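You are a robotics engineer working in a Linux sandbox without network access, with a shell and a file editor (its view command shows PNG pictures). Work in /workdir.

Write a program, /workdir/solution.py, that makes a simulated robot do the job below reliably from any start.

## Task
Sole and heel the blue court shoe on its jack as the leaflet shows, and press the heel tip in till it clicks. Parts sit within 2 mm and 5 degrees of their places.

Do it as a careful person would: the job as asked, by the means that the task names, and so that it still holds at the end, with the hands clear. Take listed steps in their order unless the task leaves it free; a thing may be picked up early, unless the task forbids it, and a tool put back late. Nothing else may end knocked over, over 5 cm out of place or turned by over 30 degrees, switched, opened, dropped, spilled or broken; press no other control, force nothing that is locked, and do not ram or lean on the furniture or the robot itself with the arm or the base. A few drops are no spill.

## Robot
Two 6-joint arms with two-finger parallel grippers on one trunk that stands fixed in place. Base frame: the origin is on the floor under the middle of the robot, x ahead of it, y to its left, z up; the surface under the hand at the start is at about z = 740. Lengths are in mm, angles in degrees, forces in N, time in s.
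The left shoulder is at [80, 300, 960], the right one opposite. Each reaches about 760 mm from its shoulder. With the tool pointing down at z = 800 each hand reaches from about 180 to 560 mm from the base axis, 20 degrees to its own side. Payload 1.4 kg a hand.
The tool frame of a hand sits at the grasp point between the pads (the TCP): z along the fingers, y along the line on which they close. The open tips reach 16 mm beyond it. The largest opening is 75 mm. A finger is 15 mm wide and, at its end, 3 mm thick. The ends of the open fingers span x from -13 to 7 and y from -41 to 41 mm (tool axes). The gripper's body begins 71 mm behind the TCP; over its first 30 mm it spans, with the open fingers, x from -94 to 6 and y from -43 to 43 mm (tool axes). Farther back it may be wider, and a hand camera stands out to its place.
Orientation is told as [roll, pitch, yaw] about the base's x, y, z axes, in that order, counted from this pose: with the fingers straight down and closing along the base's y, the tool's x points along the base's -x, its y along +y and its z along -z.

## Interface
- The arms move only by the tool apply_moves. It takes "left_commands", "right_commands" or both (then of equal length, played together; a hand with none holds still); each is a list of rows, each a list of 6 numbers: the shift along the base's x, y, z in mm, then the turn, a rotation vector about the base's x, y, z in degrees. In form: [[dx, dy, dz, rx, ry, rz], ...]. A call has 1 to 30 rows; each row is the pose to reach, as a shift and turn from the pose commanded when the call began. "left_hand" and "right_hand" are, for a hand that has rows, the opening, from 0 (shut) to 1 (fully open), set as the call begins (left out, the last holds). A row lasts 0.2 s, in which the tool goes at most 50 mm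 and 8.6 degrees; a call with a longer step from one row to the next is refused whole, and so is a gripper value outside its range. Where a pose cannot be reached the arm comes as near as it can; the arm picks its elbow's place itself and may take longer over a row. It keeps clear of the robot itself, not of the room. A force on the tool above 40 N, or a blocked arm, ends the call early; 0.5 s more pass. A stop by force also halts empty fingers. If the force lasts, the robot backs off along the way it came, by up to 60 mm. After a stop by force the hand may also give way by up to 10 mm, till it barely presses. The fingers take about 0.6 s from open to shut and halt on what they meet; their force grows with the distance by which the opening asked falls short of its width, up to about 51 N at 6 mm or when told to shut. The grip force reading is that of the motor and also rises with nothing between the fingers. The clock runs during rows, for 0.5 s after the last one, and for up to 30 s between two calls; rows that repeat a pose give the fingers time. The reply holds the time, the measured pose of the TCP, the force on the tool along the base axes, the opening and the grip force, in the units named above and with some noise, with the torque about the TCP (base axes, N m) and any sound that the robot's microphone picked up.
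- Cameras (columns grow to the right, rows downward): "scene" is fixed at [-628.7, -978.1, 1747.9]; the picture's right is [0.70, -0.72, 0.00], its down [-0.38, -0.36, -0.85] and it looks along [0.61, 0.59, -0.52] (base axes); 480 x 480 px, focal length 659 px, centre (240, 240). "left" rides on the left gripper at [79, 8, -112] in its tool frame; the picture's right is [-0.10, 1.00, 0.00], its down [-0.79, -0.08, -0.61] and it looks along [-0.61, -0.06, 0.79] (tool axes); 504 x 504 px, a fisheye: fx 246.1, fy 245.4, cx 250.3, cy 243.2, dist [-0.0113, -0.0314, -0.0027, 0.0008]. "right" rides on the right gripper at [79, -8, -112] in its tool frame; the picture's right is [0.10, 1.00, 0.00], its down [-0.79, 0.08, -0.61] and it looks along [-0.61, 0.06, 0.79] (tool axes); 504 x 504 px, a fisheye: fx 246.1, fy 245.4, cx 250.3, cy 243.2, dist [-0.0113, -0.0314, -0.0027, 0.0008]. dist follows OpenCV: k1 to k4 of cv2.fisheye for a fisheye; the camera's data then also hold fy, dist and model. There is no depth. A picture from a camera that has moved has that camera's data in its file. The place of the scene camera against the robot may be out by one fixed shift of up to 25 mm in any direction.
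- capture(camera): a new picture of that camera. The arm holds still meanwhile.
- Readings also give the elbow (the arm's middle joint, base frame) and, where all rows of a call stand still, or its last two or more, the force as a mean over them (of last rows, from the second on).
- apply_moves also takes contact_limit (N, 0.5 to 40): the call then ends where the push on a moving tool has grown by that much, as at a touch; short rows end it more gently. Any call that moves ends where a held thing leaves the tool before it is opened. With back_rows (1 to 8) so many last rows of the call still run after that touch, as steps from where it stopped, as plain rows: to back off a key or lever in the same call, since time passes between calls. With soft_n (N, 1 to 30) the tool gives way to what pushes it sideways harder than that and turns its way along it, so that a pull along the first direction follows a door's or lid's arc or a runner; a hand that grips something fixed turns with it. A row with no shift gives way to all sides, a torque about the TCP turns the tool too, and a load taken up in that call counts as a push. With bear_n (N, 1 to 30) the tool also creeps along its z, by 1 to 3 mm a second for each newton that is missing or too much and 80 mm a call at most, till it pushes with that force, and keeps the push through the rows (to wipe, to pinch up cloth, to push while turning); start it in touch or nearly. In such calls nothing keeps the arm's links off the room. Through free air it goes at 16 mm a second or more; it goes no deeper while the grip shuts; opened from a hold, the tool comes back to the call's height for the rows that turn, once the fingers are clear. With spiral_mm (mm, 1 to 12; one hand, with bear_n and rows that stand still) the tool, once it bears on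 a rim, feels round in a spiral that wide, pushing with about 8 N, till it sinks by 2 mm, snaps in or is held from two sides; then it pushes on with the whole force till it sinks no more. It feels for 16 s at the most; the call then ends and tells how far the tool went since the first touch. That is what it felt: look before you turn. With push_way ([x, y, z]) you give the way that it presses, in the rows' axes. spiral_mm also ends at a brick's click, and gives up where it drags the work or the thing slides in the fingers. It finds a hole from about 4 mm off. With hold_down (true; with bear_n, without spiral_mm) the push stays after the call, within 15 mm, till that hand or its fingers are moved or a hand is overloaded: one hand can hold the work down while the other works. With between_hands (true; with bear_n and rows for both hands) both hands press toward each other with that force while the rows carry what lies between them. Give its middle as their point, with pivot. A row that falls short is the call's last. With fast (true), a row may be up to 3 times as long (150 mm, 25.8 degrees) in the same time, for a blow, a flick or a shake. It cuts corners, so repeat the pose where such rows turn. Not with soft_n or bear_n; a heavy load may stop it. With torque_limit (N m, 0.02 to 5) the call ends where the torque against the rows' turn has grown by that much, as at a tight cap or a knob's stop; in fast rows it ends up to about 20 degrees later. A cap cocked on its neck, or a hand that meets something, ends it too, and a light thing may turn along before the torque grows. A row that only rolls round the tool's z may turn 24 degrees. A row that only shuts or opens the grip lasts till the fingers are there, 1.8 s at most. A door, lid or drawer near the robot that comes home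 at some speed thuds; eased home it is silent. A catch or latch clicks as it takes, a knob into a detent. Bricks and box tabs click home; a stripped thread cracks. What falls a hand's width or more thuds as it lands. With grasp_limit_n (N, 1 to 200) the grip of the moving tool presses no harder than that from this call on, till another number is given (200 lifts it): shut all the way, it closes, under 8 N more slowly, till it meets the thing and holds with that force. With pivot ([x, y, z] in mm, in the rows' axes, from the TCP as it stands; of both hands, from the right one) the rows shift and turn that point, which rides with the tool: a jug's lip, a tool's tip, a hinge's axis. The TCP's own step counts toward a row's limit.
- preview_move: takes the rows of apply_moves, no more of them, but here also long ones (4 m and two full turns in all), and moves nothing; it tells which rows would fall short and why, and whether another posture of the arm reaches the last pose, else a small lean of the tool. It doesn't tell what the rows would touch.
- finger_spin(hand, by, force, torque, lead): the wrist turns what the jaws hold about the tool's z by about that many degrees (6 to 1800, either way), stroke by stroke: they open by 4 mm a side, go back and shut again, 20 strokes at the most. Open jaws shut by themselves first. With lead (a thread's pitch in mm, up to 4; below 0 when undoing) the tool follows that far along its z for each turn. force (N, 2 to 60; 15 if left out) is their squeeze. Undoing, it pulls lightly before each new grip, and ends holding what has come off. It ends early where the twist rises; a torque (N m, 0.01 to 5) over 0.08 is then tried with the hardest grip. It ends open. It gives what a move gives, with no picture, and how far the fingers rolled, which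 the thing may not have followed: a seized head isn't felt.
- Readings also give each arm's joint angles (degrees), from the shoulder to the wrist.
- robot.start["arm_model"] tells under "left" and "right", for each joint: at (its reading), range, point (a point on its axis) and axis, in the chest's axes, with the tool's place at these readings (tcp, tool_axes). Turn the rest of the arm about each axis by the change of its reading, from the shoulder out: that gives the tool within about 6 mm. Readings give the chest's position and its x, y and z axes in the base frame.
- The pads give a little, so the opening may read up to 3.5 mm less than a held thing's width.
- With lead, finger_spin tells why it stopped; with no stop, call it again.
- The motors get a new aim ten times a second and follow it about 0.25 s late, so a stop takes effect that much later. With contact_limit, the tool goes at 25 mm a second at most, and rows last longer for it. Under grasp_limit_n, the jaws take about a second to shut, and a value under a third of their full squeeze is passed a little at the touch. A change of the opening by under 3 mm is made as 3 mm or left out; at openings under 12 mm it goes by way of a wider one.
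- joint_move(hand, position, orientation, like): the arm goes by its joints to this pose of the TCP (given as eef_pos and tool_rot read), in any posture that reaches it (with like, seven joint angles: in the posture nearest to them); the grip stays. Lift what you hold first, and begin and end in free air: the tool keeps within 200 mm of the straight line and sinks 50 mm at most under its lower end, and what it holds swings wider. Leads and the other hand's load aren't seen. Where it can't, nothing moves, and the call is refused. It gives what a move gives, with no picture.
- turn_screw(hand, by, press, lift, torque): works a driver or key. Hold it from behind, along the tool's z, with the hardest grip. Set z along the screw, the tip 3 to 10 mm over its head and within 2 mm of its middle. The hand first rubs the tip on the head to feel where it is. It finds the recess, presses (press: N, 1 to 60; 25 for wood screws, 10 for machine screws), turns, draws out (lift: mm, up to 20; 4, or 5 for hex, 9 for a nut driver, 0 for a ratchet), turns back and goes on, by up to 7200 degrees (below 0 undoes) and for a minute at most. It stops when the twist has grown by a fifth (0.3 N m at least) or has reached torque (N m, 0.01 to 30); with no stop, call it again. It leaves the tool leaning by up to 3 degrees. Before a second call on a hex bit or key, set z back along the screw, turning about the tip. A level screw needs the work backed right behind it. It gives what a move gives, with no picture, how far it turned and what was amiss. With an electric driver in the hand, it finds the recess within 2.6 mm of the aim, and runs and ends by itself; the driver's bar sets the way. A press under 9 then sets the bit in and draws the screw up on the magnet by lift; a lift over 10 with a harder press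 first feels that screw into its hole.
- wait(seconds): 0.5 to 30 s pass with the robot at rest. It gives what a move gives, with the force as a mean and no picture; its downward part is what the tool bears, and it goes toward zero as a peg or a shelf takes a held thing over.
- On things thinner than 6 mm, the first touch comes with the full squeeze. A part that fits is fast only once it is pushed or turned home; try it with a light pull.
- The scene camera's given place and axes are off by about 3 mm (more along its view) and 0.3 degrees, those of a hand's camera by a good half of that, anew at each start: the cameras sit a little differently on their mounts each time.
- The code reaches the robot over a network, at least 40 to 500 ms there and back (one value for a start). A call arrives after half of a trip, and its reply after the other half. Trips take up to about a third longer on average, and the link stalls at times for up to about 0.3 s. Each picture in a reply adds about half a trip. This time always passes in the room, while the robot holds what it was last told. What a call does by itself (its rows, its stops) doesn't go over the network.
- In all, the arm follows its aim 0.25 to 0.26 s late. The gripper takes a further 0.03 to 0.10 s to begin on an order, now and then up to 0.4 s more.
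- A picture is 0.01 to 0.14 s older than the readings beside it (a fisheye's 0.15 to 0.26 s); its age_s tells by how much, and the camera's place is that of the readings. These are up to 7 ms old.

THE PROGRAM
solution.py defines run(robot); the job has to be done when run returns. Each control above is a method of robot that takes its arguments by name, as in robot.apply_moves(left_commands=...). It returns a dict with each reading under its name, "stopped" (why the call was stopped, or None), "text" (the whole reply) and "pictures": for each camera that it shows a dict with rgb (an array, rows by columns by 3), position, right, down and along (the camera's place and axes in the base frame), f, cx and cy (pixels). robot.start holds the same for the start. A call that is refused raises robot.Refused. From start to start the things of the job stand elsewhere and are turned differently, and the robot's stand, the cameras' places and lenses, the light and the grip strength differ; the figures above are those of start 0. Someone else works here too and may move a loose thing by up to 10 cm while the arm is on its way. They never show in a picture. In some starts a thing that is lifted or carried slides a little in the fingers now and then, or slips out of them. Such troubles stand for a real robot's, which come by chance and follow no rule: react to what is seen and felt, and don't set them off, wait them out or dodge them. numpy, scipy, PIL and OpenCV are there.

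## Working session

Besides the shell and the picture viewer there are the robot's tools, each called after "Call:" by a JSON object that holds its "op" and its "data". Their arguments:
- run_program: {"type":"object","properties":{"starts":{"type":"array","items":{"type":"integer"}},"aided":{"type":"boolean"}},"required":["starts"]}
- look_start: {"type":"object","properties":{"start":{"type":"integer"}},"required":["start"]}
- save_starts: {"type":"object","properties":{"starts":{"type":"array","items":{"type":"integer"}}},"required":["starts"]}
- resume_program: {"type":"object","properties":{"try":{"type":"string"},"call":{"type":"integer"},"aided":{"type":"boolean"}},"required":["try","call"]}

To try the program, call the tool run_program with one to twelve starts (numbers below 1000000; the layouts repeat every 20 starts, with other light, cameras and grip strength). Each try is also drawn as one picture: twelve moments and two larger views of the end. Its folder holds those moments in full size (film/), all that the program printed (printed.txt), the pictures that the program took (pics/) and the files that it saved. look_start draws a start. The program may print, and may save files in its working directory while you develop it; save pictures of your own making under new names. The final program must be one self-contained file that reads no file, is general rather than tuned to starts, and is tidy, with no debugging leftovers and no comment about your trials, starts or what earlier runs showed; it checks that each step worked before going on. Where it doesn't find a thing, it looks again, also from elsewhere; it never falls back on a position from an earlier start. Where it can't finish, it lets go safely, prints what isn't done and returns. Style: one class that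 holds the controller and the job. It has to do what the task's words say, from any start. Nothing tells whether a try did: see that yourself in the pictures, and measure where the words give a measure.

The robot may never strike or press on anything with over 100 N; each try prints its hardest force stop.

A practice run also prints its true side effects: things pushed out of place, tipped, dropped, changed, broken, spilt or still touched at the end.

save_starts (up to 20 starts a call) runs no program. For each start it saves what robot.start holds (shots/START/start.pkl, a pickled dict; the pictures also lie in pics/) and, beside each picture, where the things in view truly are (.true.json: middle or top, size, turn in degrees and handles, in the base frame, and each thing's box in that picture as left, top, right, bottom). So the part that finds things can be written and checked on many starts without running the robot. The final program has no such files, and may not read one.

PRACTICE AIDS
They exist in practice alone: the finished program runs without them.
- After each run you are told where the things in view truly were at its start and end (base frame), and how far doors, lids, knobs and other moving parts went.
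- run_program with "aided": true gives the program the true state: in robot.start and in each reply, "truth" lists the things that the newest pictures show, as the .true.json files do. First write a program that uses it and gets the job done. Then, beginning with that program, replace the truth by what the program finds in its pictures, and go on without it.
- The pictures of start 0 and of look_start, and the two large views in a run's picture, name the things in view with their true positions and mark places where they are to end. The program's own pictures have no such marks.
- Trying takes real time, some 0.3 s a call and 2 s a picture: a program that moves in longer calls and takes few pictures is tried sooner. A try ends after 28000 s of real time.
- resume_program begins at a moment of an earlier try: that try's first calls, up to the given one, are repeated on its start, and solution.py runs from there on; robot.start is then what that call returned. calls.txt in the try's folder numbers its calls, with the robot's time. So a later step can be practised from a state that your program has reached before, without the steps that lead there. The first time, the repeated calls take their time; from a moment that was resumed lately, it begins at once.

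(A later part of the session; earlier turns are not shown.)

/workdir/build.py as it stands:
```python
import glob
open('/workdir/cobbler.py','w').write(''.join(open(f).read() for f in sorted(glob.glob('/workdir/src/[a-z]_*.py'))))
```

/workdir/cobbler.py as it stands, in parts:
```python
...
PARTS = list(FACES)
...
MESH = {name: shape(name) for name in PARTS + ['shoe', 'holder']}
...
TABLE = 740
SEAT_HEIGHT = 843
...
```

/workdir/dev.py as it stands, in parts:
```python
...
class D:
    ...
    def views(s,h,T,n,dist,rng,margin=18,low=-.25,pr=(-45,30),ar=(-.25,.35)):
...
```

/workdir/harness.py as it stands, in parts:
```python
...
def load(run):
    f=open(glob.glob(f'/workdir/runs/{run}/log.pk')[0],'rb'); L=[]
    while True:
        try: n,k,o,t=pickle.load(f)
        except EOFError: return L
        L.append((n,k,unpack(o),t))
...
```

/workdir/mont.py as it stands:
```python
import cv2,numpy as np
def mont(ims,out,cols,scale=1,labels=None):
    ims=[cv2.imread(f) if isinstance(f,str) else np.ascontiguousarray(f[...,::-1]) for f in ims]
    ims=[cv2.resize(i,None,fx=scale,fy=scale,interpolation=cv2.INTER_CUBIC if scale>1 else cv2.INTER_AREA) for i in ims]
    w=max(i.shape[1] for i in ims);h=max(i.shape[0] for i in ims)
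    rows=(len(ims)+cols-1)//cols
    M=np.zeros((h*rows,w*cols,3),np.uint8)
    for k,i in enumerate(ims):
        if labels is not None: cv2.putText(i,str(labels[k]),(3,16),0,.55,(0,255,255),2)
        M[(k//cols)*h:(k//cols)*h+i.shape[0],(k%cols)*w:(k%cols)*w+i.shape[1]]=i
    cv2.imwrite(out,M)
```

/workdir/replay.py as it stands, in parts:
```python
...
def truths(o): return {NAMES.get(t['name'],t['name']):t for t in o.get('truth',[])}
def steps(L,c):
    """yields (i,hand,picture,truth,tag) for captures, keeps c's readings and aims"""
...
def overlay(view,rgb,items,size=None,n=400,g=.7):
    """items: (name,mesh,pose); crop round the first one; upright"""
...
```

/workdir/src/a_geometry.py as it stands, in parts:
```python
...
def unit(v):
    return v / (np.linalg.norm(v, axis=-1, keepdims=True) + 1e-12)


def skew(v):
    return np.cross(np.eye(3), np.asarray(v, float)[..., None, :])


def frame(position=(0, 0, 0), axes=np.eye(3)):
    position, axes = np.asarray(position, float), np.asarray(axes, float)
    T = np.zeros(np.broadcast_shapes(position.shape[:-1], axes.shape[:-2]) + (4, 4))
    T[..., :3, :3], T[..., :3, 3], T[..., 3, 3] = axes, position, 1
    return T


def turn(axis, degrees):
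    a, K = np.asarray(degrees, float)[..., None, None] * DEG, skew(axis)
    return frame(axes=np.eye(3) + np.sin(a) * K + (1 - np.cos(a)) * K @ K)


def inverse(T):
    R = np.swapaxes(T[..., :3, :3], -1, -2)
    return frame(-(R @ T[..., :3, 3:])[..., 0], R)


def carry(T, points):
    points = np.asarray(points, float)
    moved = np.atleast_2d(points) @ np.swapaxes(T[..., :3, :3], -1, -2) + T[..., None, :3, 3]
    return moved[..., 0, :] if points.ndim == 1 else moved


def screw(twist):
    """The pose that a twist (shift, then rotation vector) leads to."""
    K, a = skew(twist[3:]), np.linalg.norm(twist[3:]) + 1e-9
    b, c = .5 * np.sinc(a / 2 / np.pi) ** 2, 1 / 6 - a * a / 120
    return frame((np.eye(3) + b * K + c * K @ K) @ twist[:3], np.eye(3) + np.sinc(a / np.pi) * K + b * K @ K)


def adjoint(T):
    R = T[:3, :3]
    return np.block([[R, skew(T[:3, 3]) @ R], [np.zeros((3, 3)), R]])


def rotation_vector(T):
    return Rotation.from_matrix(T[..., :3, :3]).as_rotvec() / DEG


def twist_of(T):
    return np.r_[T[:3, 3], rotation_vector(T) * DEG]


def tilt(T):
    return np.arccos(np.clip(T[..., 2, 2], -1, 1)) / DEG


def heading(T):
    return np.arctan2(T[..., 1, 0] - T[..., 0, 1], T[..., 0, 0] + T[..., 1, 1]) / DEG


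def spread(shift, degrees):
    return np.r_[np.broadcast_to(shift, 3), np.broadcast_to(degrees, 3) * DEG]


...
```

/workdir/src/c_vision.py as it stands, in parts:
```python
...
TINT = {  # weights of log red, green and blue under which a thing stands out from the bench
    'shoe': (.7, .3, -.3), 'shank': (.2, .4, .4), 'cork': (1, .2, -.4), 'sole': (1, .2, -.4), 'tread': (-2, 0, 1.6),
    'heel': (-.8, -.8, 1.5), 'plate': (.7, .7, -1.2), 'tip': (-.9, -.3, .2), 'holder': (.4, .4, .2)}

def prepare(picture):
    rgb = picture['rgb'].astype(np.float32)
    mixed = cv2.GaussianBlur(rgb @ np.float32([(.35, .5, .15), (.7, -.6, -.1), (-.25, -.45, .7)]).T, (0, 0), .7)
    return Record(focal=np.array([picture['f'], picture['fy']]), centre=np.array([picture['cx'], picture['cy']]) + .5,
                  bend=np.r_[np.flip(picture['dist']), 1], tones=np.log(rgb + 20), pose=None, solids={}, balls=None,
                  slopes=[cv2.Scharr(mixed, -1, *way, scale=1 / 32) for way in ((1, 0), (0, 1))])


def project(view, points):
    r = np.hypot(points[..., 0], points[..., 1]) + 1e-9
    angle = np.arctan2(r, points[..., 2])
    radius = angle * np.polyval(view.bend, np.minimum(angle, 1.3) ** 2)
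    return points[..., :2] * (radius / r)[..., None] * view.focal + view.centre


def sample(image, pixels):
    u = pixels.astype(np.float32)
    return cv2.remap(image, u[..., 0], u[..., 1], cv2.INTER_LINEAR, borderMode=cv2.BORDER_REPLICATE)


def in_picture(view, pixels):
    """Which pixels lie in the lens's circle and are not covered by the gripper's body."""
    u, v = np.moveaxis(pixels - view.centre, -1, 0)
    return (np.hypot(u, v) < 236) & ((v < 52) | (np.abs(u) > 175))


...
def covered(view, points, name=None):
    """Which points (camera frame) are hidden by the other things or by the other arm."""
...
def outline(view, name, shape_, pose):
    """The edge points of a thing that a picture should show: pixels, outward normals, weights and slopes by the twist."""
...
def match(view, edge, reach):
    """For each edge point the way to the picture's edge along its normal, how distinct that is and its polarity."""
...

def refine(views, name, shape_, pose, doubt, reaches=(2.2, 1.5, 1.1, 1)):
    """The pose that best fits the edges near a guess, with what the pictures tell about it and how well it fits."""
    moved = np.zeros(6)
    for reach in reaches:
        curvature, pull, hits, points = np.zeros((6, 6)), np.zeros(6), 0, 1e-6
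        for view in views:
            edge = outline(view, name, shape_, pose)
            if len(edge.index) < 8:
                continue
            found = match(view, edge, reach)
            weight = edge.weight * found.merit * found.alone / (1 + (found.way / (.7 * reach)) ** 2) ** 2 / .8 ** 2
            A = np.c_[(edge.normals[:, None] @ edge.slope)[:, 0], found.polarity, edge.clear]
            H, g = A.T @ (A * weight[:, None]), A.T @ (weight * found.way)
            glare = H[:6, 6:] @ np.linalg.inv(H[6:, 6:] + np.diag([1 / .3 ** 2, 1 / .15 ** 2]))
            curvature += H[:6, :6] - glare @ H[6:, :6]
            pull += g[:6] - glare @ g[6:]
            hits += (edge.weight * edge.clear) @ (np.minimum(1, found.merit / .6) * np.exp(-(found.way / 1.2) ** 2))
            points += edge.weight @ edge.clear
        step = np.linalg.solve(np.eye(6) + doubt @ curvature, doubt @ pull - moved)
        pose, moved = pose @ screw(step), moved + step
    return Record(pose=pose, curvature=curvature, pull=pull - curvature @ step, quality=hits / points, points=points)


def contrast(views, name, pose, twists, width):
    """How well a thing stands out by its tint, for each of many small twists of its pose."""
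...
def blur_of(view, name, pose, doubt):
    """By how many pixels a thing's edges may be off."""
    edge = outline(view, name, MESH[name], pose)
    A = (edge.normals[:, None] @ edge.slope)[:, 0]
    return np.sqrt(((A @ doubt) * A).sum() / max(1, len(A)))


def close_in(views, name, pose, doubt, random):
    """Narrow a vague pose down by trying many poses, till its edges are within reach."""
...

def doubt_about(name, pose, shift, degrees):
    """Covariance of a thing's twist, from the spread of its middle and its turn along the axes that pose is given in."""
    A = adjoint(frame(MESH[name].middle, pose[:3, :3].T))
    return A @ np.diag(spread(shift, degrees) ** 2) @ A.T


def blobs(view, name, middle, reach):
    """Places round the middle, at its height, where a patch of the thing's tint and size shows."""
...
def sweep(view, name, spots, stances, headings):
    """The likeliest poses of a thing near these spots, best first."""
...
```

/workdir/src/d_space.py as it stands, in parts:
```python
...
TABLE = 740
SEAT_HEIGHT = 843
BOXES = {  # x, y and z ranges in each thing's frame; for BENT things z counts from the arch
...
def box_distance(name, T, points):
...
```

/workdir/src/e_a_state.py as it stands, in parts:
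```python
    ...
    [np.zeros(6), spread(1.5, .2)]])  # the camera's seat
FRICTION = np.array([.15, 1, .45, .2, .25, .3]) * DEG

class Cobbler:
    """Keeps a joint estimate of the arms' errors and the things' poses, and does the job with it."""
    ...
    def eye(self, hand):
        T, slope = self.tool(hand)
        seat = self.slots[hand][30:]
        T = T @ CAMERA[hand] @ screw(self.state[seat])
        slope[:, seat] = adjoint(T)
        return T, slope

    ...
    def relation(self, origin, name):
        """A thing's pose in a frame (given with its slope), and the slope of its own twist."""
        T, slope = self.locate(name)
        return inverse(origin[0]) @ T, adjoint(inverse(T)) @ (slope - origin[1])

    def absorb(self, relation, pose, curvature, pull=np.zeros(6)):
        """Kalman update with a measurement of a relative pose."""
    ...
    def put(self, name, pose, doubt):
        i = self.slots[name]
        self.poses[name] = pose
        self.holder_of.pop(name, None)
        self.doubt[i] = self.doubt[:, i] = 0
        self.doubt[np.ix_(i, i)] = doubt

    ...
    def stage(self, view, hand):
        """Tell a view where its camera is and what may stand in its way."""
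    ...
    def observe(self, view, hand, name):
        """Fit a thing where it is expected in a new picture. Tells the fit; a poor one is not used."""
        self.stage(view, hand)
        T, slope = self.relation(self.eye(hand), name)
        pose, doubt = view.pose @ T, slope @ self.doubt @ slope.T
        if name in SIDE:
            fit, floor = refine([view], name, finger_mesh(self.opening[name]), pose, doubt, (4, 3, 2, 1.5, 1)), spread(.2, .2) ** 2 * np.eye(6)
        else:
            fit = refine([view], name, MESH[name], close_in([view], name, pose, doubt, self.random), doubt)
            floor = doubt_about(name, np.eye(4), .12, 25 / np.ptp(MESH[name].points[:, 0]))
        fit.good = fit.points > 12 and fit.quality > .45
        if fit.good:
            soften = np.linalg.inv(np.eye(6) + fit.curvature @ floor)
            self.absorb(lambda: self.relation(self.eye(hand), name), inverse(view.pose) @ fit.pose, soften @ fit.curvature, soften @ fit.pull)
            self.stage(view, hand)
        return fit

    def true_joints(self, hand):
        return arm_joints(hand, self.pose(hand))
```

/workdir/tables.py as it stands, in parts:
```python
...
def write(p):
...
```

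View /workdir/v/a.png

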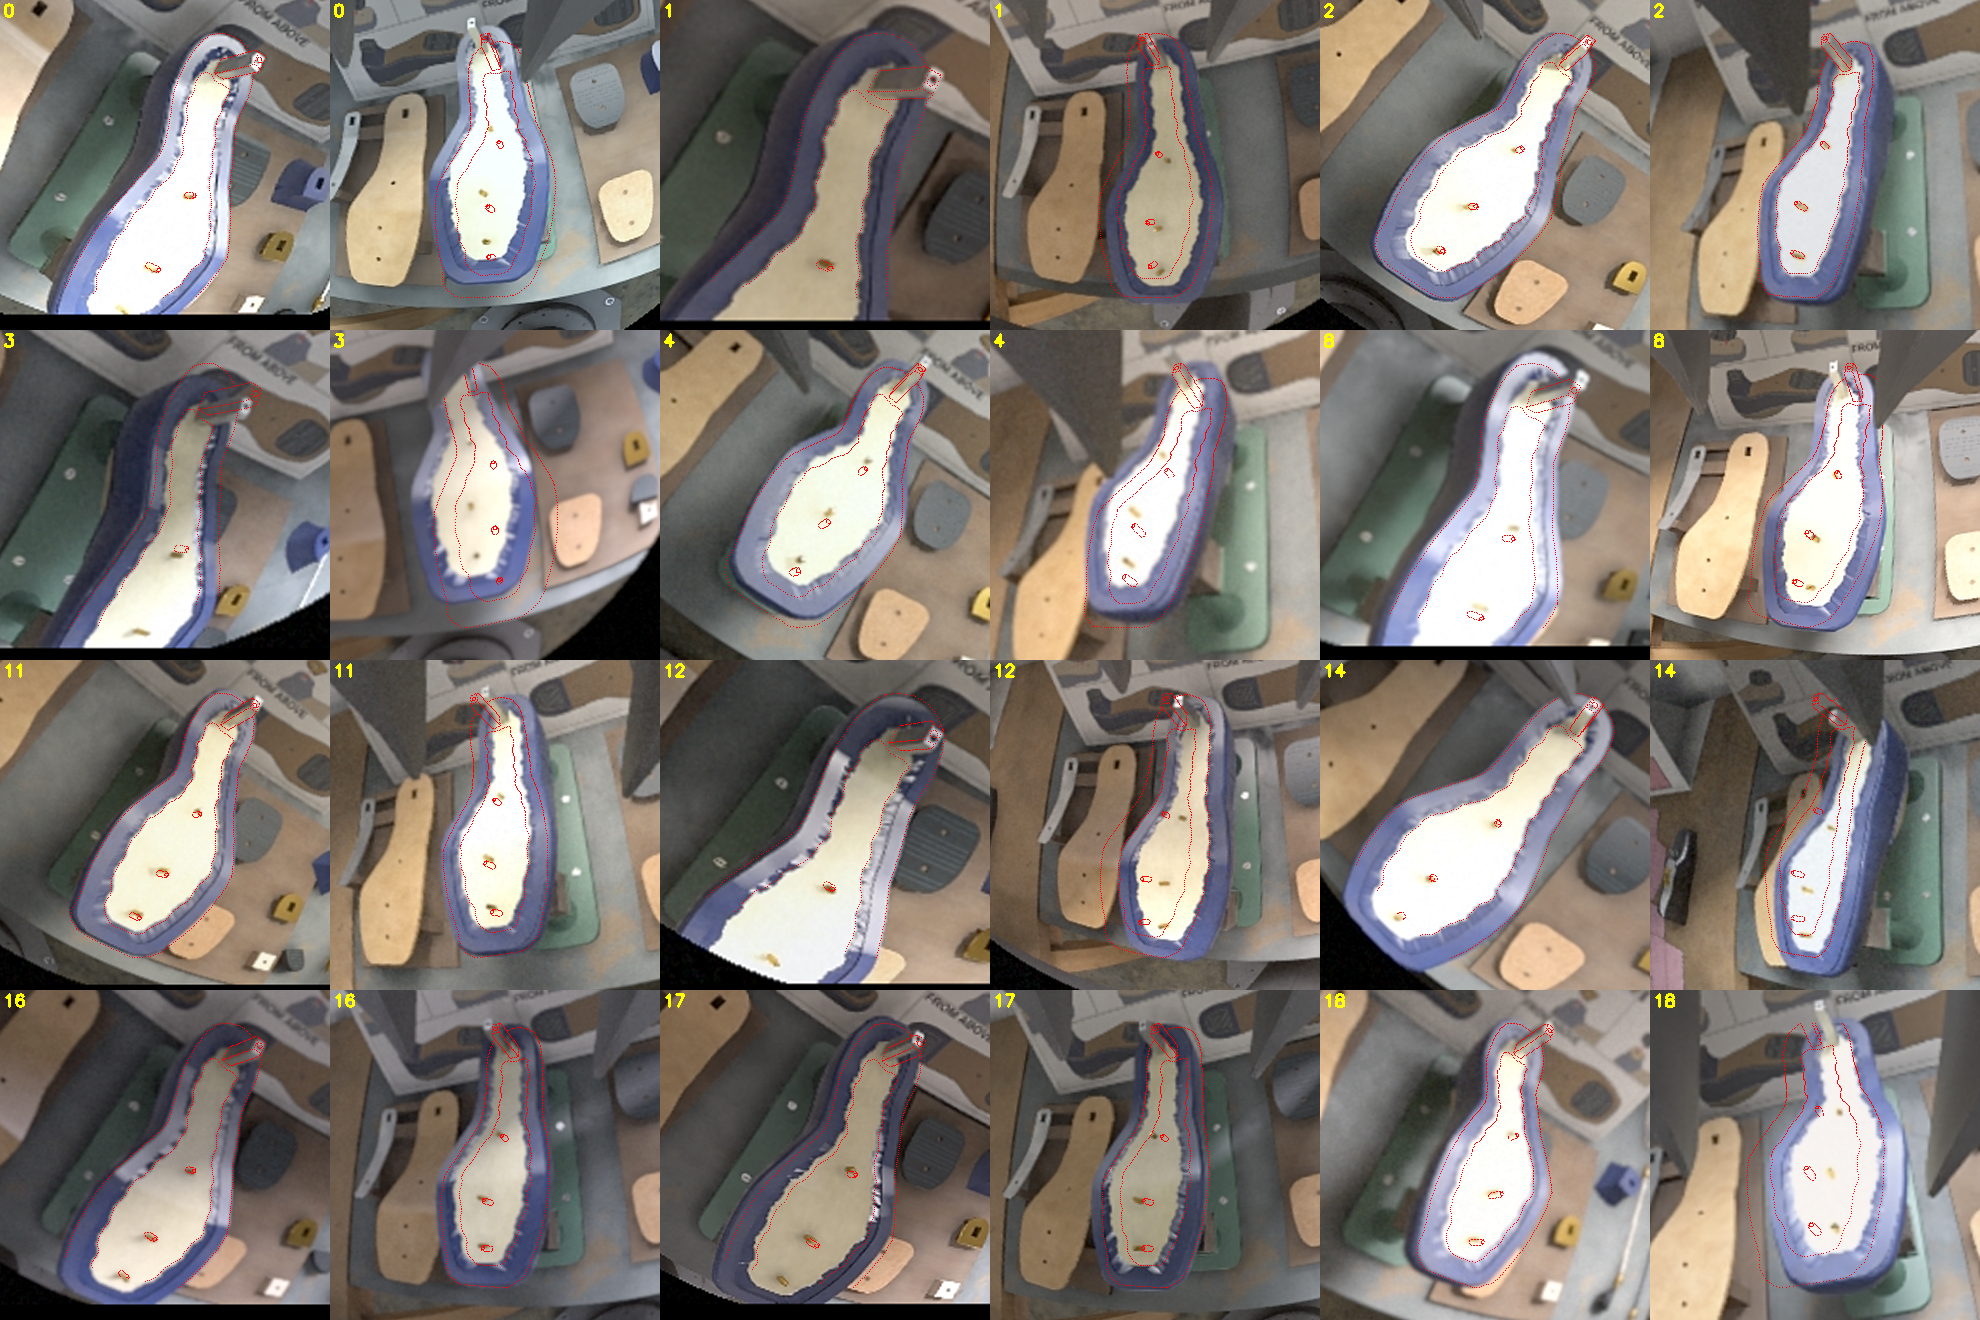

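```bash
cd /workdir && python3 - <<'E'
s=open('src/c_vision.py').read()
s=s.replace('''def doubt_about(''','''def search(views, name, pose, doubt, random, tries=3):
    """The best fit of a thing within the doubt about its pose."""
    if blur_of(views[-1], name, pose, doubt) < 1.5:
        return refine(views, name, MESH[name], pose, doubt)
    fits = []
    while len(fits) < tries and not any(fit.quality > .8 for fit in fits):
        start = close_in(views, name, pose, doubt, random)
        fits.append(refine(views, name, MESH[name], start, doubt, (3, 2.2, 1.5, 1.1, 1)))
    return max(fits, key=lambda fit: fit.quality * fit.points / (fit.points + 5))


def doubt_about(''')
open('src/c_vision.py','w').write(s)
s=open('src/e_a_state.py').read()
s=s.replace("fit = refine([view], name, MESH[name], close_in([view], name, pose, doubt, self.random), doubt)","fit = search([view], name, pose, doubt, self.random)")
s=s.replace('''    def true_joints(''','''    def detect(self, views, name, middle, reach, headings=None):
        """The best fit of a thing anywhere round this middle."""
        size = np.ptp(MESH[name].points[:, 0])
        if headings is None:
            headings = np.linspace(0, 360, int(18 + size / 4), endpoint=False)
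        stances = [turn(Y, angle) for angle in STANCES.get(name, (0,))]
        fits = []
        for pose in sweep(views[-1], name, blobs(views[-1], name, middle, reach), stances, headings)[:8 if name == 'tip' else 4]:
            lean = 12 if name == 'tip' else 3.5
            doubt = doubt_about(name, pose, 1.5 + size / 40, [lean, lean, 3 + 150 / size])
            ray = np.r_[pose[:3, :3].T @ unit(carry(pose, MESH[name].middle) - views[-1].pose[:3, 3]), 0, 0, 0]
            fit = search(views, name, pose, doubt + np.outer(ray, ray) * 10 ** 2, self.random, 2)
            fit.contrast = contrast(views, name, fit.pose, np.zeros((1, 6)), 2)[0]
            fit.score = (fit.quality + fit.contrast / 2) * fit.points / (fit.points + 5)
            fits.append(fit)
        return max(fits, key=lambda fit: fit.score, default=None)

    def true_joints(''')
s=s.replace("FRICTION =","STANCES = {'tip': (-34, 0, 180)}\nFRICTION =")
open('src/e_a_state.py','w').write(s)
E
python3 build.py; cat > /tmp/t2.py <<'E'
import sys; sys.path.insert(0,'/workdir')
from replay import *
ims=[];lab=[];DS={}
for s in (0,1,2,3,4,8,11,12,14,16,17,18):
    L=load(f'011_start{s}'); c=Cobbler(Record(start=L[0][2])); tr={}
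    for l in L: tr.update(truths(l[2]))
    out=[]; V=[]
    for i,h,p,_,tag in steps(L,c):
        v=prepare(p); v.rgb=p['rgb']; v.h=h; v.tag=tag; v.q=c.q[h]; v.lag=c.lag[h]; v.p=p
        if i==0: f=c.observe(v,h,h); continue
        c.stage(v,h)
        if 'shoe' not in c.poses:
            best=c.detect([v],'shoe',np.array([450,20,865.]),(170,200),[-12,-6,0,6,12]); out.append('shoe %.2f'%best.quality)
            if best.quality<.7: continue
            T=frame([*best.pose[:2,3],SEAT_HEIGHT])@turn(Z,heading(best.pose)); c.put('shoe',T,doubt_about('shoe',T,[30,30,.01],[.01,.01,3]))
            c.absorb(lambda:c.relation(c.eye(h),'shoe'),inverse(v.pose)@best.pose,np.linalg.inv(doubt_about('shoe',T,2,1)))
            c.fixtures['leaflet']=frame([T[0,3]+31,T[1,3],TABLE])@turn(Y,31)
        for k in list(c.poses):
            if np.linalg.norm(carry(c.pose(k),MESH[k].middle)-v.pose[:3,3])<330: c.observe(v,h,k)
        V.append(v); S=c.pose('shoe')
        todo={'board':['cork','tread','plate','heel','holder','tip'],'rest':['sole','shank'],'tip':['tip']}.get(tag,[])
        for k in todo:
            if k in c.poses and k!='tip': continue
            if k=='tip' and tag=='board' and sum(x.tag=='board' for x in V)<3: continue
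            m,r,hd={'cork':([-160,-105,-84],(60,60),1),'tread':([-30,-105,-84],(60,60),1),'plate':([-95,-195,-84],(60,60),1),'holder':([-170,-195,-87],(60,60),1),
              'heel':([-80,-200,-84],(170,130),0),'tip':([-80,-200,-90],(170,130),0),'sole':([-95,140,-62],(80,70),1),'shank':([-65,210,-64],(80,70),1)}[k]
            t0=time.time(); old=c.poses.pop(k,None); c.stage(v,h); vs=[v]
            if k=='tip':
                vs=[x for x in V if x.tag in('board','tip')][-4:]
                if tag=='board': vs=[vs[0],vs[2],vs[1]]
            f=c.detect(vs,k,carry(S,m),r,np.arange(-16,17,4 if k in('sole','shank') else 8) if hd else None)
            if f is None: out.append(k+' none'); continue
            out.append('%s %.2f/%.2f/%.1fs'%(k,f.quality,f.contrast,time.time()-t0))
            if f.score>.6: c.put(k,f.pose,doubt_about(k,f.pose,3,4)); c.observe(v,h,k)
            elif old is not None: c.poses[k]=old
    print(s,' '.join(out)); S=c.pose('shoe'); G=frame([*tr['shoe']['centre'][:2],SEAT_HEIGHT])@frame([90.7,0,0])@inverse(S); out=[]
    for k in PARTS:
        if k in c.poses and k in tr:
            T=G@c.pose(k); P=MESH[k].triangles.reshape(-1,3); m=(P.min(0)+P.max(0))/2
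            out.append('%s %s y%.0f t%.0f/%d'%(k,np.round(carry(T,m)-tr[k]['centre']).astype(int),(np.degrees(np.arctan2(T[1,0],T[0,0]))-tr[k]['yaw'])%360-180,tilt(T),tr[k]['tilt']))
    print('    ',' '.join(out))
    DS[s]=([(v.p,v.pose,v.h,v.q,v.lag) for v in V],{k:c.pose(k) for k in c.poses},tr)
    if 'tip' in c.poses:
        for v in sorted(V,key=lambda v:-outline(v,'tip',MESH['tip'],c.pose('tip')).weight.sum())[:2]: ims.append(overlay(v,v.rgb,[('tip',MESH['tip'],c.pose('tip'))],n=250)); lab.append(s)
mont(ims,'v/a.png',6,1,lab); pickle.dump(DS,open('v/ds11.pkl','wb'))
E
time python3 /tmp/t2.py
```

```text
0 shoe 0.77 cork 0.99/0.79/0.1s tread 0.91/0.45/0.2s plate 0.90/0.15/0.2s heel 0.42/0.41/0.6s holder 0.92/0.84/0.1s heel 0.55/0.33/0.6s tip 0.88/0.89/1.3s tip 0.91/0.91/1.6s tip 0.85/0.87/1.6s tip 0.81/0.83/1.4s sole 0.99/0.91/0.4s shank 0.97/0.92/0.3s
     shank [-1  1 -1] y0 t0/0 cork [ 0  1 -1] y-0 t0/0 sole [ 0  2 -1] y0 t0/0 tread [-1  0 -1] y0 t0/0 heel [-2  0 -1] y-93 t1/0 plate [-1  1 -1] y0 t0/0 tip [ -1   1 -11] y-0 t2/180
1 shoe 0.86 cork 0.98/0.80/0.1s tread 0.82/0.64/0.1s plate 0.95/0.82/0.1s heel 0.92/0.55/0.5s holder 0.79/0.79/0.2s tip 0.77/0.66/1.4s tip 0.85/0.77/1.5s sole 0.95/0.88/0.5s shank 0.98/0.91/0.4s
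     shank [-1  1  0] y0 t0/0 cork [-1  1 -1] y1 t0/0 sole [-1  1 -1] y0 t0/0 tread [-1  0 -2] y-0 t2/0 heel [-1  1 -1] y0 t0/0 plate [-1  1 -1] y0 t1/0 tip [174 -11 -15] y-34 t18/59
2 shoe 0.85 cork 0.98/0.72/0.2s tread 0.79/0.57/0.2s plate 0.26/0.21/0.2s heel 0.91/0.47/0.5s holder 0.97/0.87/0.1s plate 0.28/0.24/0.2s plate 0.85/0.84/0.2s tip 0.75/0.87/1.4s tip 0.61/0.74/1.9s tip 0.60/0.81/1.7s tip 0.67/0.81/1.6s sole 0.97/0.89/0.2s shank 0.97/0.84/0.4s
     shank [-1  2  0] y-1 t0/0 cork [ 0  0 -1] y1 t0/0 sole [-1  3 -1] y-1 t0/0 tread [-1  0 -1] y1 t2/0 heel [ 0  1 -1] y0 t0/0 plate [ 0  0 -1] y1 t1/0 tip [171  82   3] y-68 t161/44
3 shoe 0.67 shoe 0.82 cork 0.99/0.72/0.0s tread 0.73/0.36/0.2s plate 0.95/0.78/0.1s heel 0.85/0.36/0.5s holder 0.80/0.71/0.1s tip 0.87/0.79/1.5s tip 0.38/0.57/2.1s tip 0.80/0.89/1.5s tip 0.87/0.87/1.6s sole 0.97/0.87/0.4s shank 0.97/0.90/0.4s
     shank [-1  2 -2] y0 t1/0 cork [ 0  0 -1] y0 t1/0 sole [-2  2 -1] y-0 t1/0 tread [-1  1 -2] y0 t1/0 heel [ 0  0 -2] y-0 t0/0 plate [ 0  0 -1] y0 t0/0 tip [119 -92 -14] y-119 t164/35
4 shoe 0.84 cork 0.98/0.68/0.0s tread 0.69/0.57/0.2s plate 0.31/0.13/0.2s heel 0.98/0.84/0.5s holder 0.98/0.82/0.1s plate 0.77/0.21/0.2s tip 0.69/0.80/1.5s tip 0.69/0.76/2.0s tip 0.52/0.75/1.8s tip 0.91/0.78/1.5s tip 0.72/0.69/1.8s sole 0.95/0.88/0.2s shank 0.97/0.88/0.4s
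     shank [0 1 0] y-0 t0/0 cork [-1  0 -1] y0 t0/0 sole [-1  1 -1] y-0 t0/0 tread [ 0  0 -1] y-0 t1/0 heel [ 0  0 -1] y0 t0/0 plate [0 0 0] y0 t1/0 tip [-146    6  -12] y-163 t6/34
8 shoe 0.77 cork 0.98/0.72/0.1s tread 0.73/0.49/0.2s plate 0.25/0.27/0.2s heel 0.54/0.38/0.6s holder 0.92/0.81/0.1s plate 0.23/0.26/0.2s plate 0.83/0.39/0.2s tip 0.72/0.83/1.5s tip 0.77/0.91/1.9s tip 0.76/0.85/2.3s tip 0.75/0.76/2.2s tip 0.79/0.76/1.8s sole 0.94/0.81/0.3s shank 0.94/0.89/0.4s
     shank [0 1 1] y0 t0/0 cork [-1  1 -2] y0 t1/0 sole [0 1 0] y0 t0/0 tread [-1  1 -2] y-0 t0/0 heel [ -9 -10  -2] y86 t2/0 plate [ 1  2 -3] y-0 t1/0 tip [  0   2 -12] y0 t2/180
11 shoe 0.86 cork 0.98/0.75/0.0s tread 0.76/0.60/0.2s plate 0.34/0.23/0.2s heel 0.89/0.53/0.5s holder 0.97/0.86/0.1s plate 0.32/0.28/0.2s plate 0.90/0.84/0.1s tip 0.74/0.81/1.5s tip 0.67/0.74/2.2s
     cork [-1  0 -1] y-0 t1/0 tread [-2 -1 -1] y1 t1/0 heel [-1  0 -2] y-0 t10/10 plate [ 0  1 -2] y-1 t2/0 tip [123  -5   3] y121 t157/26
12 shoe 0.87 cork 0.99/0.74/0.2s tread 0.53/0.45/0.2s plate 0.92/0.64/0.1s heel 0.50/0.39/0.6s holder 0.96/0.90/0.1s tip 0.73/0.81/1.5s tip 0.55/0.83/2.1s tip 0.54/0.73/2.0s tip 0.63/0.59/2.3s tip 0.66/0.61/2.1s sole 0.97/0.88/0.4s shank 0.98/0.90/0.4s
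     shank [-1  1  0] y-0 t0/0 cork [ 0  0 -2] y0 t1/0 sole [-1  2 -1] y0 t0/0 tread [ 0  1 -2] y-0 t0/0 heel [ 1 -1 -7] y-94 t3/0 plate [ 0  1 -2] y1 t1/0 tip [-1  0  2] y1 t37/34
14 shoe 0.87 cork 0.98/0.75/0.0s tread 0.59/0.49/0.2s plate 0.31/0.30/0.2s heel 0.96/0.43/0.5s holder 0.98/0.93/0.1s plate 0.31/0.18/0.2s plate 0.79/0.85/0.1s tip 0.82/0.90/1.5s tip 0.47/0.67/1.8s tip 0.82/0.88/1.8s tip 0.92/0.92/1.7s sole 0.94/0.89/0.3s shank 0.93/0.91/0.4s
     shank [-1  2 -1] y-0 t0/0 cork [-1  0 -2] y0 t1/0 sole [-1  1 -1] y-0 t1/0 tread [-1  1 -1] y1 t1/0 heel [ 0  0 -1] y0 t0/0 plate [-1  1 -1] y-0 t1/0 tip [ 59 -55 -20] y-37 t39/12
16 shoe 0.81 cork 0.98/0.77/0.1s tread 0.67/0.28/0.2s plate 0.86/0.63/0.2s heel 0.87/0.39/0.6s holder 0.97/0.86/0.1s tip 0.72/0.44/1.6s tip 0.72/0.49/2.1s
     cork [ 0  0 -1] y0 t1/0 tread [-1  1 -2] y-0 t1/0 heel [ 0  1 -2] y1 t9/9 plate [ 0  1 -1] y1 t1/0 tip [ 0  1 -1] y2 t35/34
17 shoe 0.77 cork 0.99/0.79/0.0s tread 0.71/0.35/0.2s plate 0.83/0.80/0.1s heel 0.50/0.41/0.6s holder 0.98/0.84/0.1s tip 0.66/0.78/1.5s tip 0.89/0.79/1.8s tip 0.45/0.56/1.6s tip 0.46/0.48/2.0s tip 0.79/0.56/1.5s sole 0.98/0.87/0.4s shank 0.98/0.91/0.4s
     shank [-1  2  0] y-0 t0/0 cork [-1  0 -1] y0 t0/0 sole [-2  2 -1] y-0 t0/0 tread [-1  0 -1] y-0 t0/0 heel [-2  1 -2] y93 t3/0 plate [ 0  0 -1] y1 t2/0 tip [-45  69   8] y51 t159/34
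18 shoe 0.76 cork 0.99/0.64/0.0s tread 0.93/0.56/0.2s plate 0.25/0.11/0.1s heel 0.94/0.37/0.5s holder 0.96/0.79/0.1s plate 0.27/0.13/0.2s plate 0.84/0.31/0.2s tip 0.86/0.92/1.4s tip 0.75/0.87/2.0s tip 0.73/0.83/2.0s tip 0.90/0.90/2.0s tip 0.78/0.91/2.1s sole 0.91/0.85/0.2s shank 0.92/0.85/0.4s
     shank [-1  1  1] y-0 t0/0 cork [-2  0 -2] y0 t0/0 sole [-1  2  0] y-0 t0/0 tread [-1  0 -3] y-1 t0/0 heel [-2  0 -2] y0 t0/0 plate [-1  0 -2] y-1 t2/0 tip [149  31  -3] y71 t166/34
real	2m20.347s
user	2m19.753s
sys	0m0.564s
```

View /workdir/v/a.png

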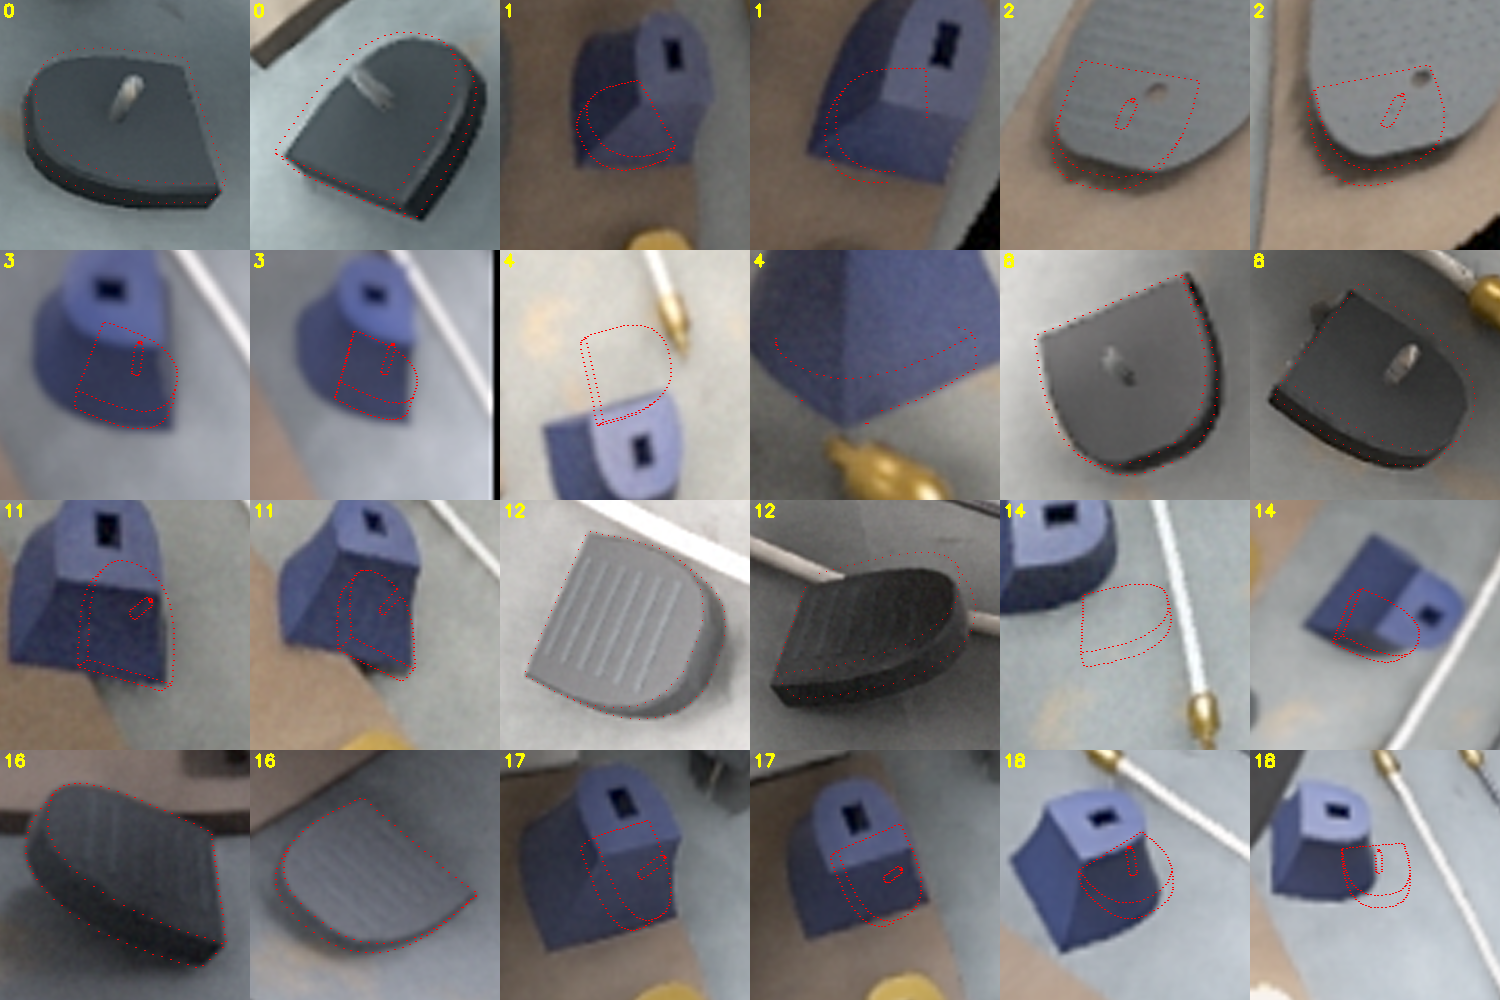

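```bash
cd /workdir && python3 - <<'E'
s=open('src/c_vision.py').read()
i=s.index('def refine(')
s=s[:i]+'''def refine(view, name, shape_, pose, doubt, reaches=(2.2, 1.5, 1.1, 1)):
    """The pose that best fits the edges near a guess, with what the picture tells about it and how well it fits."""
    moved = np.zeros(6)
    for reach in reaches:
        edge = outline(view, name, shape_, pose)
        if len(edge.index) < 8:
            return Record(pose=pose, curvature=np.zeros((6, 6)), pull=np.zeros(6), quality=0, points=0)
        found = match(view, edge, reach)
        weight = edge.weight * found.merit * found.alone / (1 + (found.way / (.7 * reach)) ** 2) ** 2 / .8 ** 2
        A = np.c_[(edge.normals[:, None] @ edge.slope)[:, 0], found.polarity, edge.clear]
        H, g = A.T @ (A * weight[:, None]), A.T @ (weight * found.way)
        glare = H[:6, 6:] @ np.linalg.inv(H[6:, 6:] + np.diag([1 / .3 ** 2, 1 / .15 ** 2]))
        curvature, pull = H[:6, :6] - glare @ H[6:, :6], g[:6] - glare @ g[6:]
        step = np.linalg.solve(np.eye(6) + doubt @ curvature, doubt @ pull - moved)
        pose, moved = pose @ screw(step), moved + step
    hits, counted = np.minimum(1, found.merit / .6) * np.exp(-(found.way / 1.2) ** 2), edge.weight * edge.clear
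    return Record(pose=pose, curvature=curvature, pull=pull - curvature @ step,
                  quality=counted @ hits / (counted.sum() + 1), points=counted.sum())


def contrast(view, name, pose, twists, width):
    """How well a thing stands out by its tint, for each of many small twists of its pose."""
    edge = outline(view, name, MESH[name], pose)
    i = np.flatnonzero(edge.bold)
    if len(i) < 6:
        return np.zeros(len(twists))
    i = i[::len(i) // 70 + 1]
    points, out = MESH[name].points[edge.index[i]], edge.normals[i] * width
    pixels = project(view, carry(inverse(view.pose) @ pose, points + twists[:, None, :3] - points @ skew(twists[:, 3:])))
    level = int(width / .75)
    if level not in view.tones:
        view.tones[level] = cv2.GaussianBlur(view.tones[0], (0, 0), level * .4)
    step = sample(view.tones[level], pixels - out) - sample(view.tones[level], pixels + out)
    score = .6 * np.tanh(step @ np.float32(TINT[name]) / .4) + .4 * np.tanh(np.sqrt((step * step) @ np.float32([1, 1, 1])) / .5)
    return score @ edge.weight[i] / (edge.weight[i].sum() + 3)


def blur_of(view, name, pose, doubt):
    """By how many pixels a thing's edges may be off."""
    edge = outline(view, name, MESH[name], pose)
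    A = (edge.normals[:, None] @ edge.slope)[:, 0]
    return np.sqrt(((A @ doubt) * A).sum() / max(1, len(A)))


def close_in(view, name, pose, doubt, random):
    """Narrow a vague pose down by trying many poses, till its edges are within reach."""
    for _ in range(6):
        blur = blur_of(view, name, pose, doubt)
        if blur < 1.5:
            break
        draws = random.normal(size=(1000, 6))
        twists = draws @ np.linalg.cholesky(doubt + np.diag(spread(.01, .01) ** 2)).T
        score = contrast(view, name, pose, twists, np.clip(blur / 1.8, 1.5, 9)) - .004 * (draws ** 2).sum(1)
        best = twists[np.argsort(-score)[:25]]
        pose, doubt = pose @ screw(best[:8].mean(0)), np.cov(best.T) + .08 * doubt
    return pose


def search(view, name, pose, doubt, random, tries=3):
    """The best fit of a thing within the doubt about its pose."""
    fits = [refine(view, name, MESH[name], pose, doubt)]
    if blur_of(view, name, pose, doubt) > 1.2:
        while len(fits) <= tries and not any(fit.quality > .82 for fit in fits):
            start = close_in(view, name, pose, doubt, random)
            fits.append(refine(view, name, MESH[name], start, doubt, (3, 2.2, 1.5, 1.1, 1)))
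    return max(fits, key=lambda fit: fit.quality * fit.points / (fit.points + 5))


def doubt_about(name, pose, shift, degrees):
    """Covariance of a thing's twist, from the spread of its middle and its turn along the axes that pose is given in."""
    A = adjoint(frame(MESH[name].middle, pose[:3, :3].T))
    return A @ np.diag(spread(shift, degrees) ** 2) @ A.T


def weigh(views, name, pose, doubt, random):
    """Follow one guess through several pictures: the pose that they agree on, and how well it fits them."""
    slack, score, total = doubt_about(name, pose, 1, .3), 0, 1e-6
    for view in views:
        fit = search(view, name, pose, doubt + slack, random, 1)
        if fit.quality > .5:
            pose = pose @ screw(doubt @ np.linalg.solve(doubt + slack, twist_of(inverse(pose) @ fit.pose)))
            doubt = doubt - doubt @ np.linalg.solve(np.eye(6) + fit.curvature @ (doubt + 2 * slack), fit.curvature) @ doubt
        if view is views[0] and fit.quality < .45:
            return Record(pose=pose, doubt=doubt, score=fit.quality / 2, quality=fit.quality)
    quality = 0
    for view in views:
        fit = refine(view, name, MESH[name], pose, doubt + slack, (2, 1.2, 1))
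        quality += fit.points * fit.quality
        score += fit.points * (.7 * fit.quality + .3 * contrast(view, name, fit.pose, np.zeros((1, 6)), 2)[0])
        total += fit.points
    return Record(pose=pose, doubt=doubt, score=score / (total + 4), quality=quality / total)


def blobs(views, name, grid, free):
    """Points of a level grid (3 mm apart) where a patch of the thing's tint and size shows, the clearest first."""
    size, scores, count = np.ptp(MESH[name].points[:, 1]) / 3, [], .5
    for view in views:
        points = carry(inverse(view.pose), grid)
        pixels = project(view, points)
        shown = free & in_picture(view, pixels)
        shown[shown] = ~covered(view, points[shown], name)
        tone = sample(view.tones[0] @ np.float32(TINT[name]), pixels)
        inner, outer = (cv2.GaussianBlur(tone * shown, (0, 0), s) / (cv2.GaussianBlur(shown * 1., (0, 0), s) + 1e-3)
                        for s in (size / 4, size / 1.5))
        scores.append((inner - outer) * shown)
        count = count + shown
    score = sum(scores) / count
    peaks = (score > .03) & (score >= cv2.dilate(score, np.ones((int(size) | 1,) * 2)))
    order = np.argsort(-score[peaks])[:4]
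    sharpness = [s[peaks].clip(0, .3) / np.linalg.norm(grid[peaks] - v.pose[:3, 3], axis=1) ** 2 for s, v in zip(scores, views)]
    return [(grid[peaks][k], [views[j] for j in np.argsort([-s[k] for s in sharpness])]) for k in order]


def sweep(view, name, spot, stances, headings):
    """The likeliest poses of a thing near this spot with their scores, best first."""
    size, middle, found = np.ptp(MESH[name].points, axis=0), MESH[name].middle, []
    x, y = (np.linspace(-s / 4, s / 4, int(s / 9) * 2 + 1) for s in size[:2])
    shifts = np.stack(np.broadcast_arrays(x[:, None], y, 0), -1).reshape(-1, 3)
    width = np.clip(size[0] ** .5 * 100 / np.linalg.norm(spot - view.pose[:3, 3]), 2, 7)
    for stance in stances:
        for angle in headings:
            pose = frame(spot) @ turn(Z, angle) @ stance @ frame(-middle)
            twists = np.c_[shifts @ stance[:3, :3], 0 * shifts]
            score = contrast(view, name, pose, twists, width)
            found.append((score.max(), pose @ screw(twists[score.argmax()])))
    distinct = []
    for score, pose in sorted(found, key=lambda item: -item[0]):
        if all(np.linalg.norm(rotation_vector(pose @ inverse(other))) > 31 for _, other in distinct):
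            distinct.append((score, pose))
    return distinct
'''
s=s.replace("tones=np.log(rgb + 20)","tones={0: np.log(rgb + 20)}").replace("'plate': (.7, .7, -1.2)","'plate': (.8, .6, -.8)")
open('src/c_vision.py','w').write(s)
s=open('src/e_a_state.py').read()
s=s.replace("refine([view]","refine(view").replace("search([view]","search(view")
i=s.index("    def detect("); j=s.index("    def true_joints(")
s=s[:i]+'''    def detect(self, views, name, middle, reach, headings=None):
        """The best fit of a thing anywhere round this middle."""
        size, others = np.ptp(MESH[name].points[:, 0]), {other: self.pose(other) for other in self.poses if other != name}
        x, y = (np.arange(-r, r + 1, 3.) for r in reach)
        grid = middle + np.stack(np.broadcast_arrays(x[:, None], y, 0), -1)
        free = np.all([grid[..., 0] > 0] + [box_distance(other, T, grid) > 5 for other, T in others.items()], 0)
        if headings is None:
            headings = np.linspace(0, 360, int(18 + size / 4), endpoint=False)
        stances, lean = [turn(Y, angle) for angle in STANCES.get(name, (0,))], 12 if name == 'tip' else 3.5
        guesses = [(score, pose, best) for spot, best in blobs(views, name, grid, free)
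                   for score, pose in sweep(best[0], name, spot, stances, headings)]
        fits = []
        for _, pose, best in sorted(guesses, key=lambda guess: -guess[0])[:{'tip': 14, 'heel': 8}.get(name, 4)]:
            ray = np.r_[pose[:3, :3].T @ unit(carry(pose, MESH[name].middle) - best[0].pose[:3, 3]), 0, 0, 0]
            doubt = doubt_about(name, pose, 1.5 + size / 40, [lean, lean, 3 + 250 / size]) + np.outer(ray, ray) * 8 ** 2
            fit = weigh(best[:4], name, pose, doubt, self.random)
            points = carry(fit.pose, MESH[name].points)
            if points[:, 2].min() > TABLE - 9 and all(box_distance(other, T, points).min() > -6 for other, T in others.items()):
                fits.append(fit)
        return max(fits, key=lambda fit: fit.score, default=None)

'''+s[j:]
open('src/e_a_state.py','w').write(s)
s=open('src/d_space.py').read()
s=s.replace("SEAT_HEIGHT = 843","SEAT_HEIGHT = 844")
open('src/d_space.py','w').write(s)
s=open('/tmp/t2.py').read()
s=s.replace("if tag=='board': vs=[vs[0],vs[2],vs[1]]","pass").replace("f.contrast","f.score").replace("f.score>.6","f.score>.55")
s=s.replace("""            if k=='tip':
""","""            if k in('tip','heel','plate'):
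""").replace("if k in c.poses and k!='tip': continue","if k in c.poses and k!='tip': continue\n            if k=='tip' and tag=='tip' and any(l[3]=='tip' and l[0]=='capture' for l in L[i+1:]): continue")
s=s.replace("for s in (0,1,2,3,4,8,11,12,14,16,17,18):","for s in (0,1,2,3,4,8,11,12,14,16,17,18):")
s=s.replace("            t0=time.time(); old","            t0=time.time(); old").replace("            f=c.detect(vs","            for x in vs: x.solids.update({j:carry(inverse(x.pose)@c.pose(j),MESH[j].triangles) for j in c.poses}); x.solids.pop(k,None)\n            f=c.detect(vs")
s=s.replace("out.append('%s %.2f/%.2f/%.1fs'%(k,f.quality,f.score,time.time()-t0))","out+=['%s %.2f/%.2f/%.1fs'%(k,f.quality,f.score,time.time()-t0)]*int(k in('tip','heel') or f.score<.7)")
s=s.replace("if k in c.poses and k in tr:","if k in c.poses and k in tr and k in('heel','tip','plate'):")
open('/tmp/t2.py','w').write(s)
E
python3 build.py; time python3 /tmp/t2.py
```

```text
0 shoe 0.71 heel 0.89/0.77/0.5s tip 0.96/0.90/1.2s tip 0.90/0.86/1.7s
     heel [0 1 0] y-0 t1/0 plate [0 0 0] y0 t0/0 tip [-1  0  3] y-0 t179/180
1 shoe 0.85 heel 0.91/0.80/0.5s holder 0.35/0.17/0.1s tip 0.70/0.54/0.8s tip 0.43/0.22/0.9s
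     heel [0 1 0] y0 t0/0 plate [-1  1  0] y1 t1/0
2 shoe 0.84 tread 0.78/0.70/0.2s heel 0.91/0.78/0.5s holder 0.33/0.16/0.1s holder 0.44/0.22/0.1s holder 0.69/0.49/0.1s tip 0.72/0.66/1.5s tip 0.59/0.61/1.5s
     heel [0 1 0] y1 t0/0 plate [1 0 0] y1 t1/0 tip [171  76   3] y-20 t162/44
3 shoe 0.70 shoe 0.81 tread 0.72/0.63/0.2s heel 0.83/0.71/0.5s tip 0.59/0.59/1.2s tip 0.28/0.32/1.5s
     heel [ 0  1 -1] y-0 t0/0 plate [ 0  0 -1] y0 t1/0 tip [ 0  0 -1] y-79 t36/35
4 shoe 0.84 plate 0.26/0.13/0.1s heel 0.95/0.82/0.4s plate 0.82/0.67/0.1s tip 0.76/0.75/1.3s tip 0.70/0.70/1.5s
     heel [0 0 0] y0 t0/0 plate [0 0 1] y0 t1/0 tip [0 1 2] y-1 t35/34
8 shoe 0.37 shoe 0.82 tread 0.72/0.63/0.2s plate 0.35/0.18/0.1s heel 0.87/0.76/0.5s plate 0.23/0.12/0.1s plate 0.80/0.65/0.1s tip 0.93/0.88/1.2s tip 0.86/0.83/1.8s
     heel [ -9 -12  -1] y-7 t0/0 plate [ 1  0 -1] y-0 t1/0 tip [0 1 3] y0 t178/180
11 shoe 0.86 tread 0.76/0.67/0.2s heel 0.88/0.78/0.5s tip 0.84/0.75/1.2s tip 0.70/0.68/1.9s
     heel [-1  0 -1] y-0 t10/10 plate [0 1 0] y0 t1/0 tip [124  -4   1] y122 t174/26
12 shoe 0.87 tread 0.56/0.50/0.2s heel 0.90/0.76/0.5s tread 0.73/0.62/0.1s tip 0.76/0.71/1.3s tip 0.78/0.73/1.3s
     heel [0 0 0] y-0 t0/0 plate [0 0 0] y1 t1/0 tip [-1  1  4] y1 t37/34
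14 shoe 0.86 tread 0.58/0.54/0.2s heel 0.95/0.80/0.5s holder 0.42/0.21/0.1s tread 0.55/0.48/0.2s holder 0.34/0.17/0.1s tread 0.77/0.68/0.2s tip 0.75/0.71/1.5s tip 0.73/0.70/1.6s
     heel [ 0  0 -1] y0 t0/0 plate [0 1 0] y0 t1/0 tip [0 0 2] y0 t10/12
16 shoe 0.80 tread 0.66/0.57/0.2s heel 0.87/0.73/0.5s tip 0.74/0.65/1.4s tip 0.52/0.51/2.1s
     heel [ 0  1 -1] y1 t9/9 plate [0 1 0] y1 t1/0 tip [0 0 0] y1 t36/34
17 shoe 0.85 tread 0.71/0.62/0.2s heel 0.90/0.78/0.6s tip 0.75/0.66/1.5s tip 0.51/0.47/1.3s
     heel [ 0  0 -1] y0 t0/0 plate [0 0 0] y1 t2/0 tip [-1  1  0] y0 t33/34
18 shoe 0.76 plate 0.91/0.68/0.1s heel 0.93/0.77/0.5s holder 0.37/0.19/0.1s holder 0.34/0.17/0.1s holder 0.38/0.19/0.1s tip 0.75/0.72/1.5s tip 0.75/0.72/1.8s
     heel [-2  1  0] y0 t0/0 plate [-1  0  0] y-0 t1/0 tip [147  33   2] y171 t178/34
real	1m25.102s
user	1m24.472s
sys	0m0.588s
```

```bash
cd /workdir && cat > /tmp/t3.py <<'E'
import sys; sys.path.insert(0,'/workdir')
from replay import *
DS=pickle.load(open('v/ds11.pkl','rb')); ims=[];lab=[]
for s,k in ((1,'tip'),(2,'tip'),(3,'tip'),(11,'tip'),(18,'tip'),(8,'plate')):
    V,P,tr=DS[s]; G=P['shoe']@inverse(frame([*tr['shoe']['centre'][:2],SEAT_HEIGHT])@frame([90.7,0,0])); m=carry(G,tr[k]['centre']); C=[]
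    for p,T,h,q,lag in V:
        v=prepare(p); u=project(v,carry(inverse(T),m)); d=np.linalg.norm(T[:3,3]-m)
        if in_picture(v,u) and h=='right': C.append((d,u,p))
    for d,u,p in sorted(C,key=lambda x:x[0])[:6]+[C[0]]*max(0,6-len(C)):
        n=230;kk=n/(90*246/d); A=np.array([[-kk,0,n/2+kk*u[0]],[0,-kk,n/2+kk*u[1]]]); ims.append(cv2.warpAffine(p['rgb'],A,(n,n),flags=cv2.INTER_CUBIC)); lab.append('%d %d'%(s,d))
mont(ims,'v/a.png',6,1,lab)
E
python3 /tmp/t3.py
```

```text
(no output)
```

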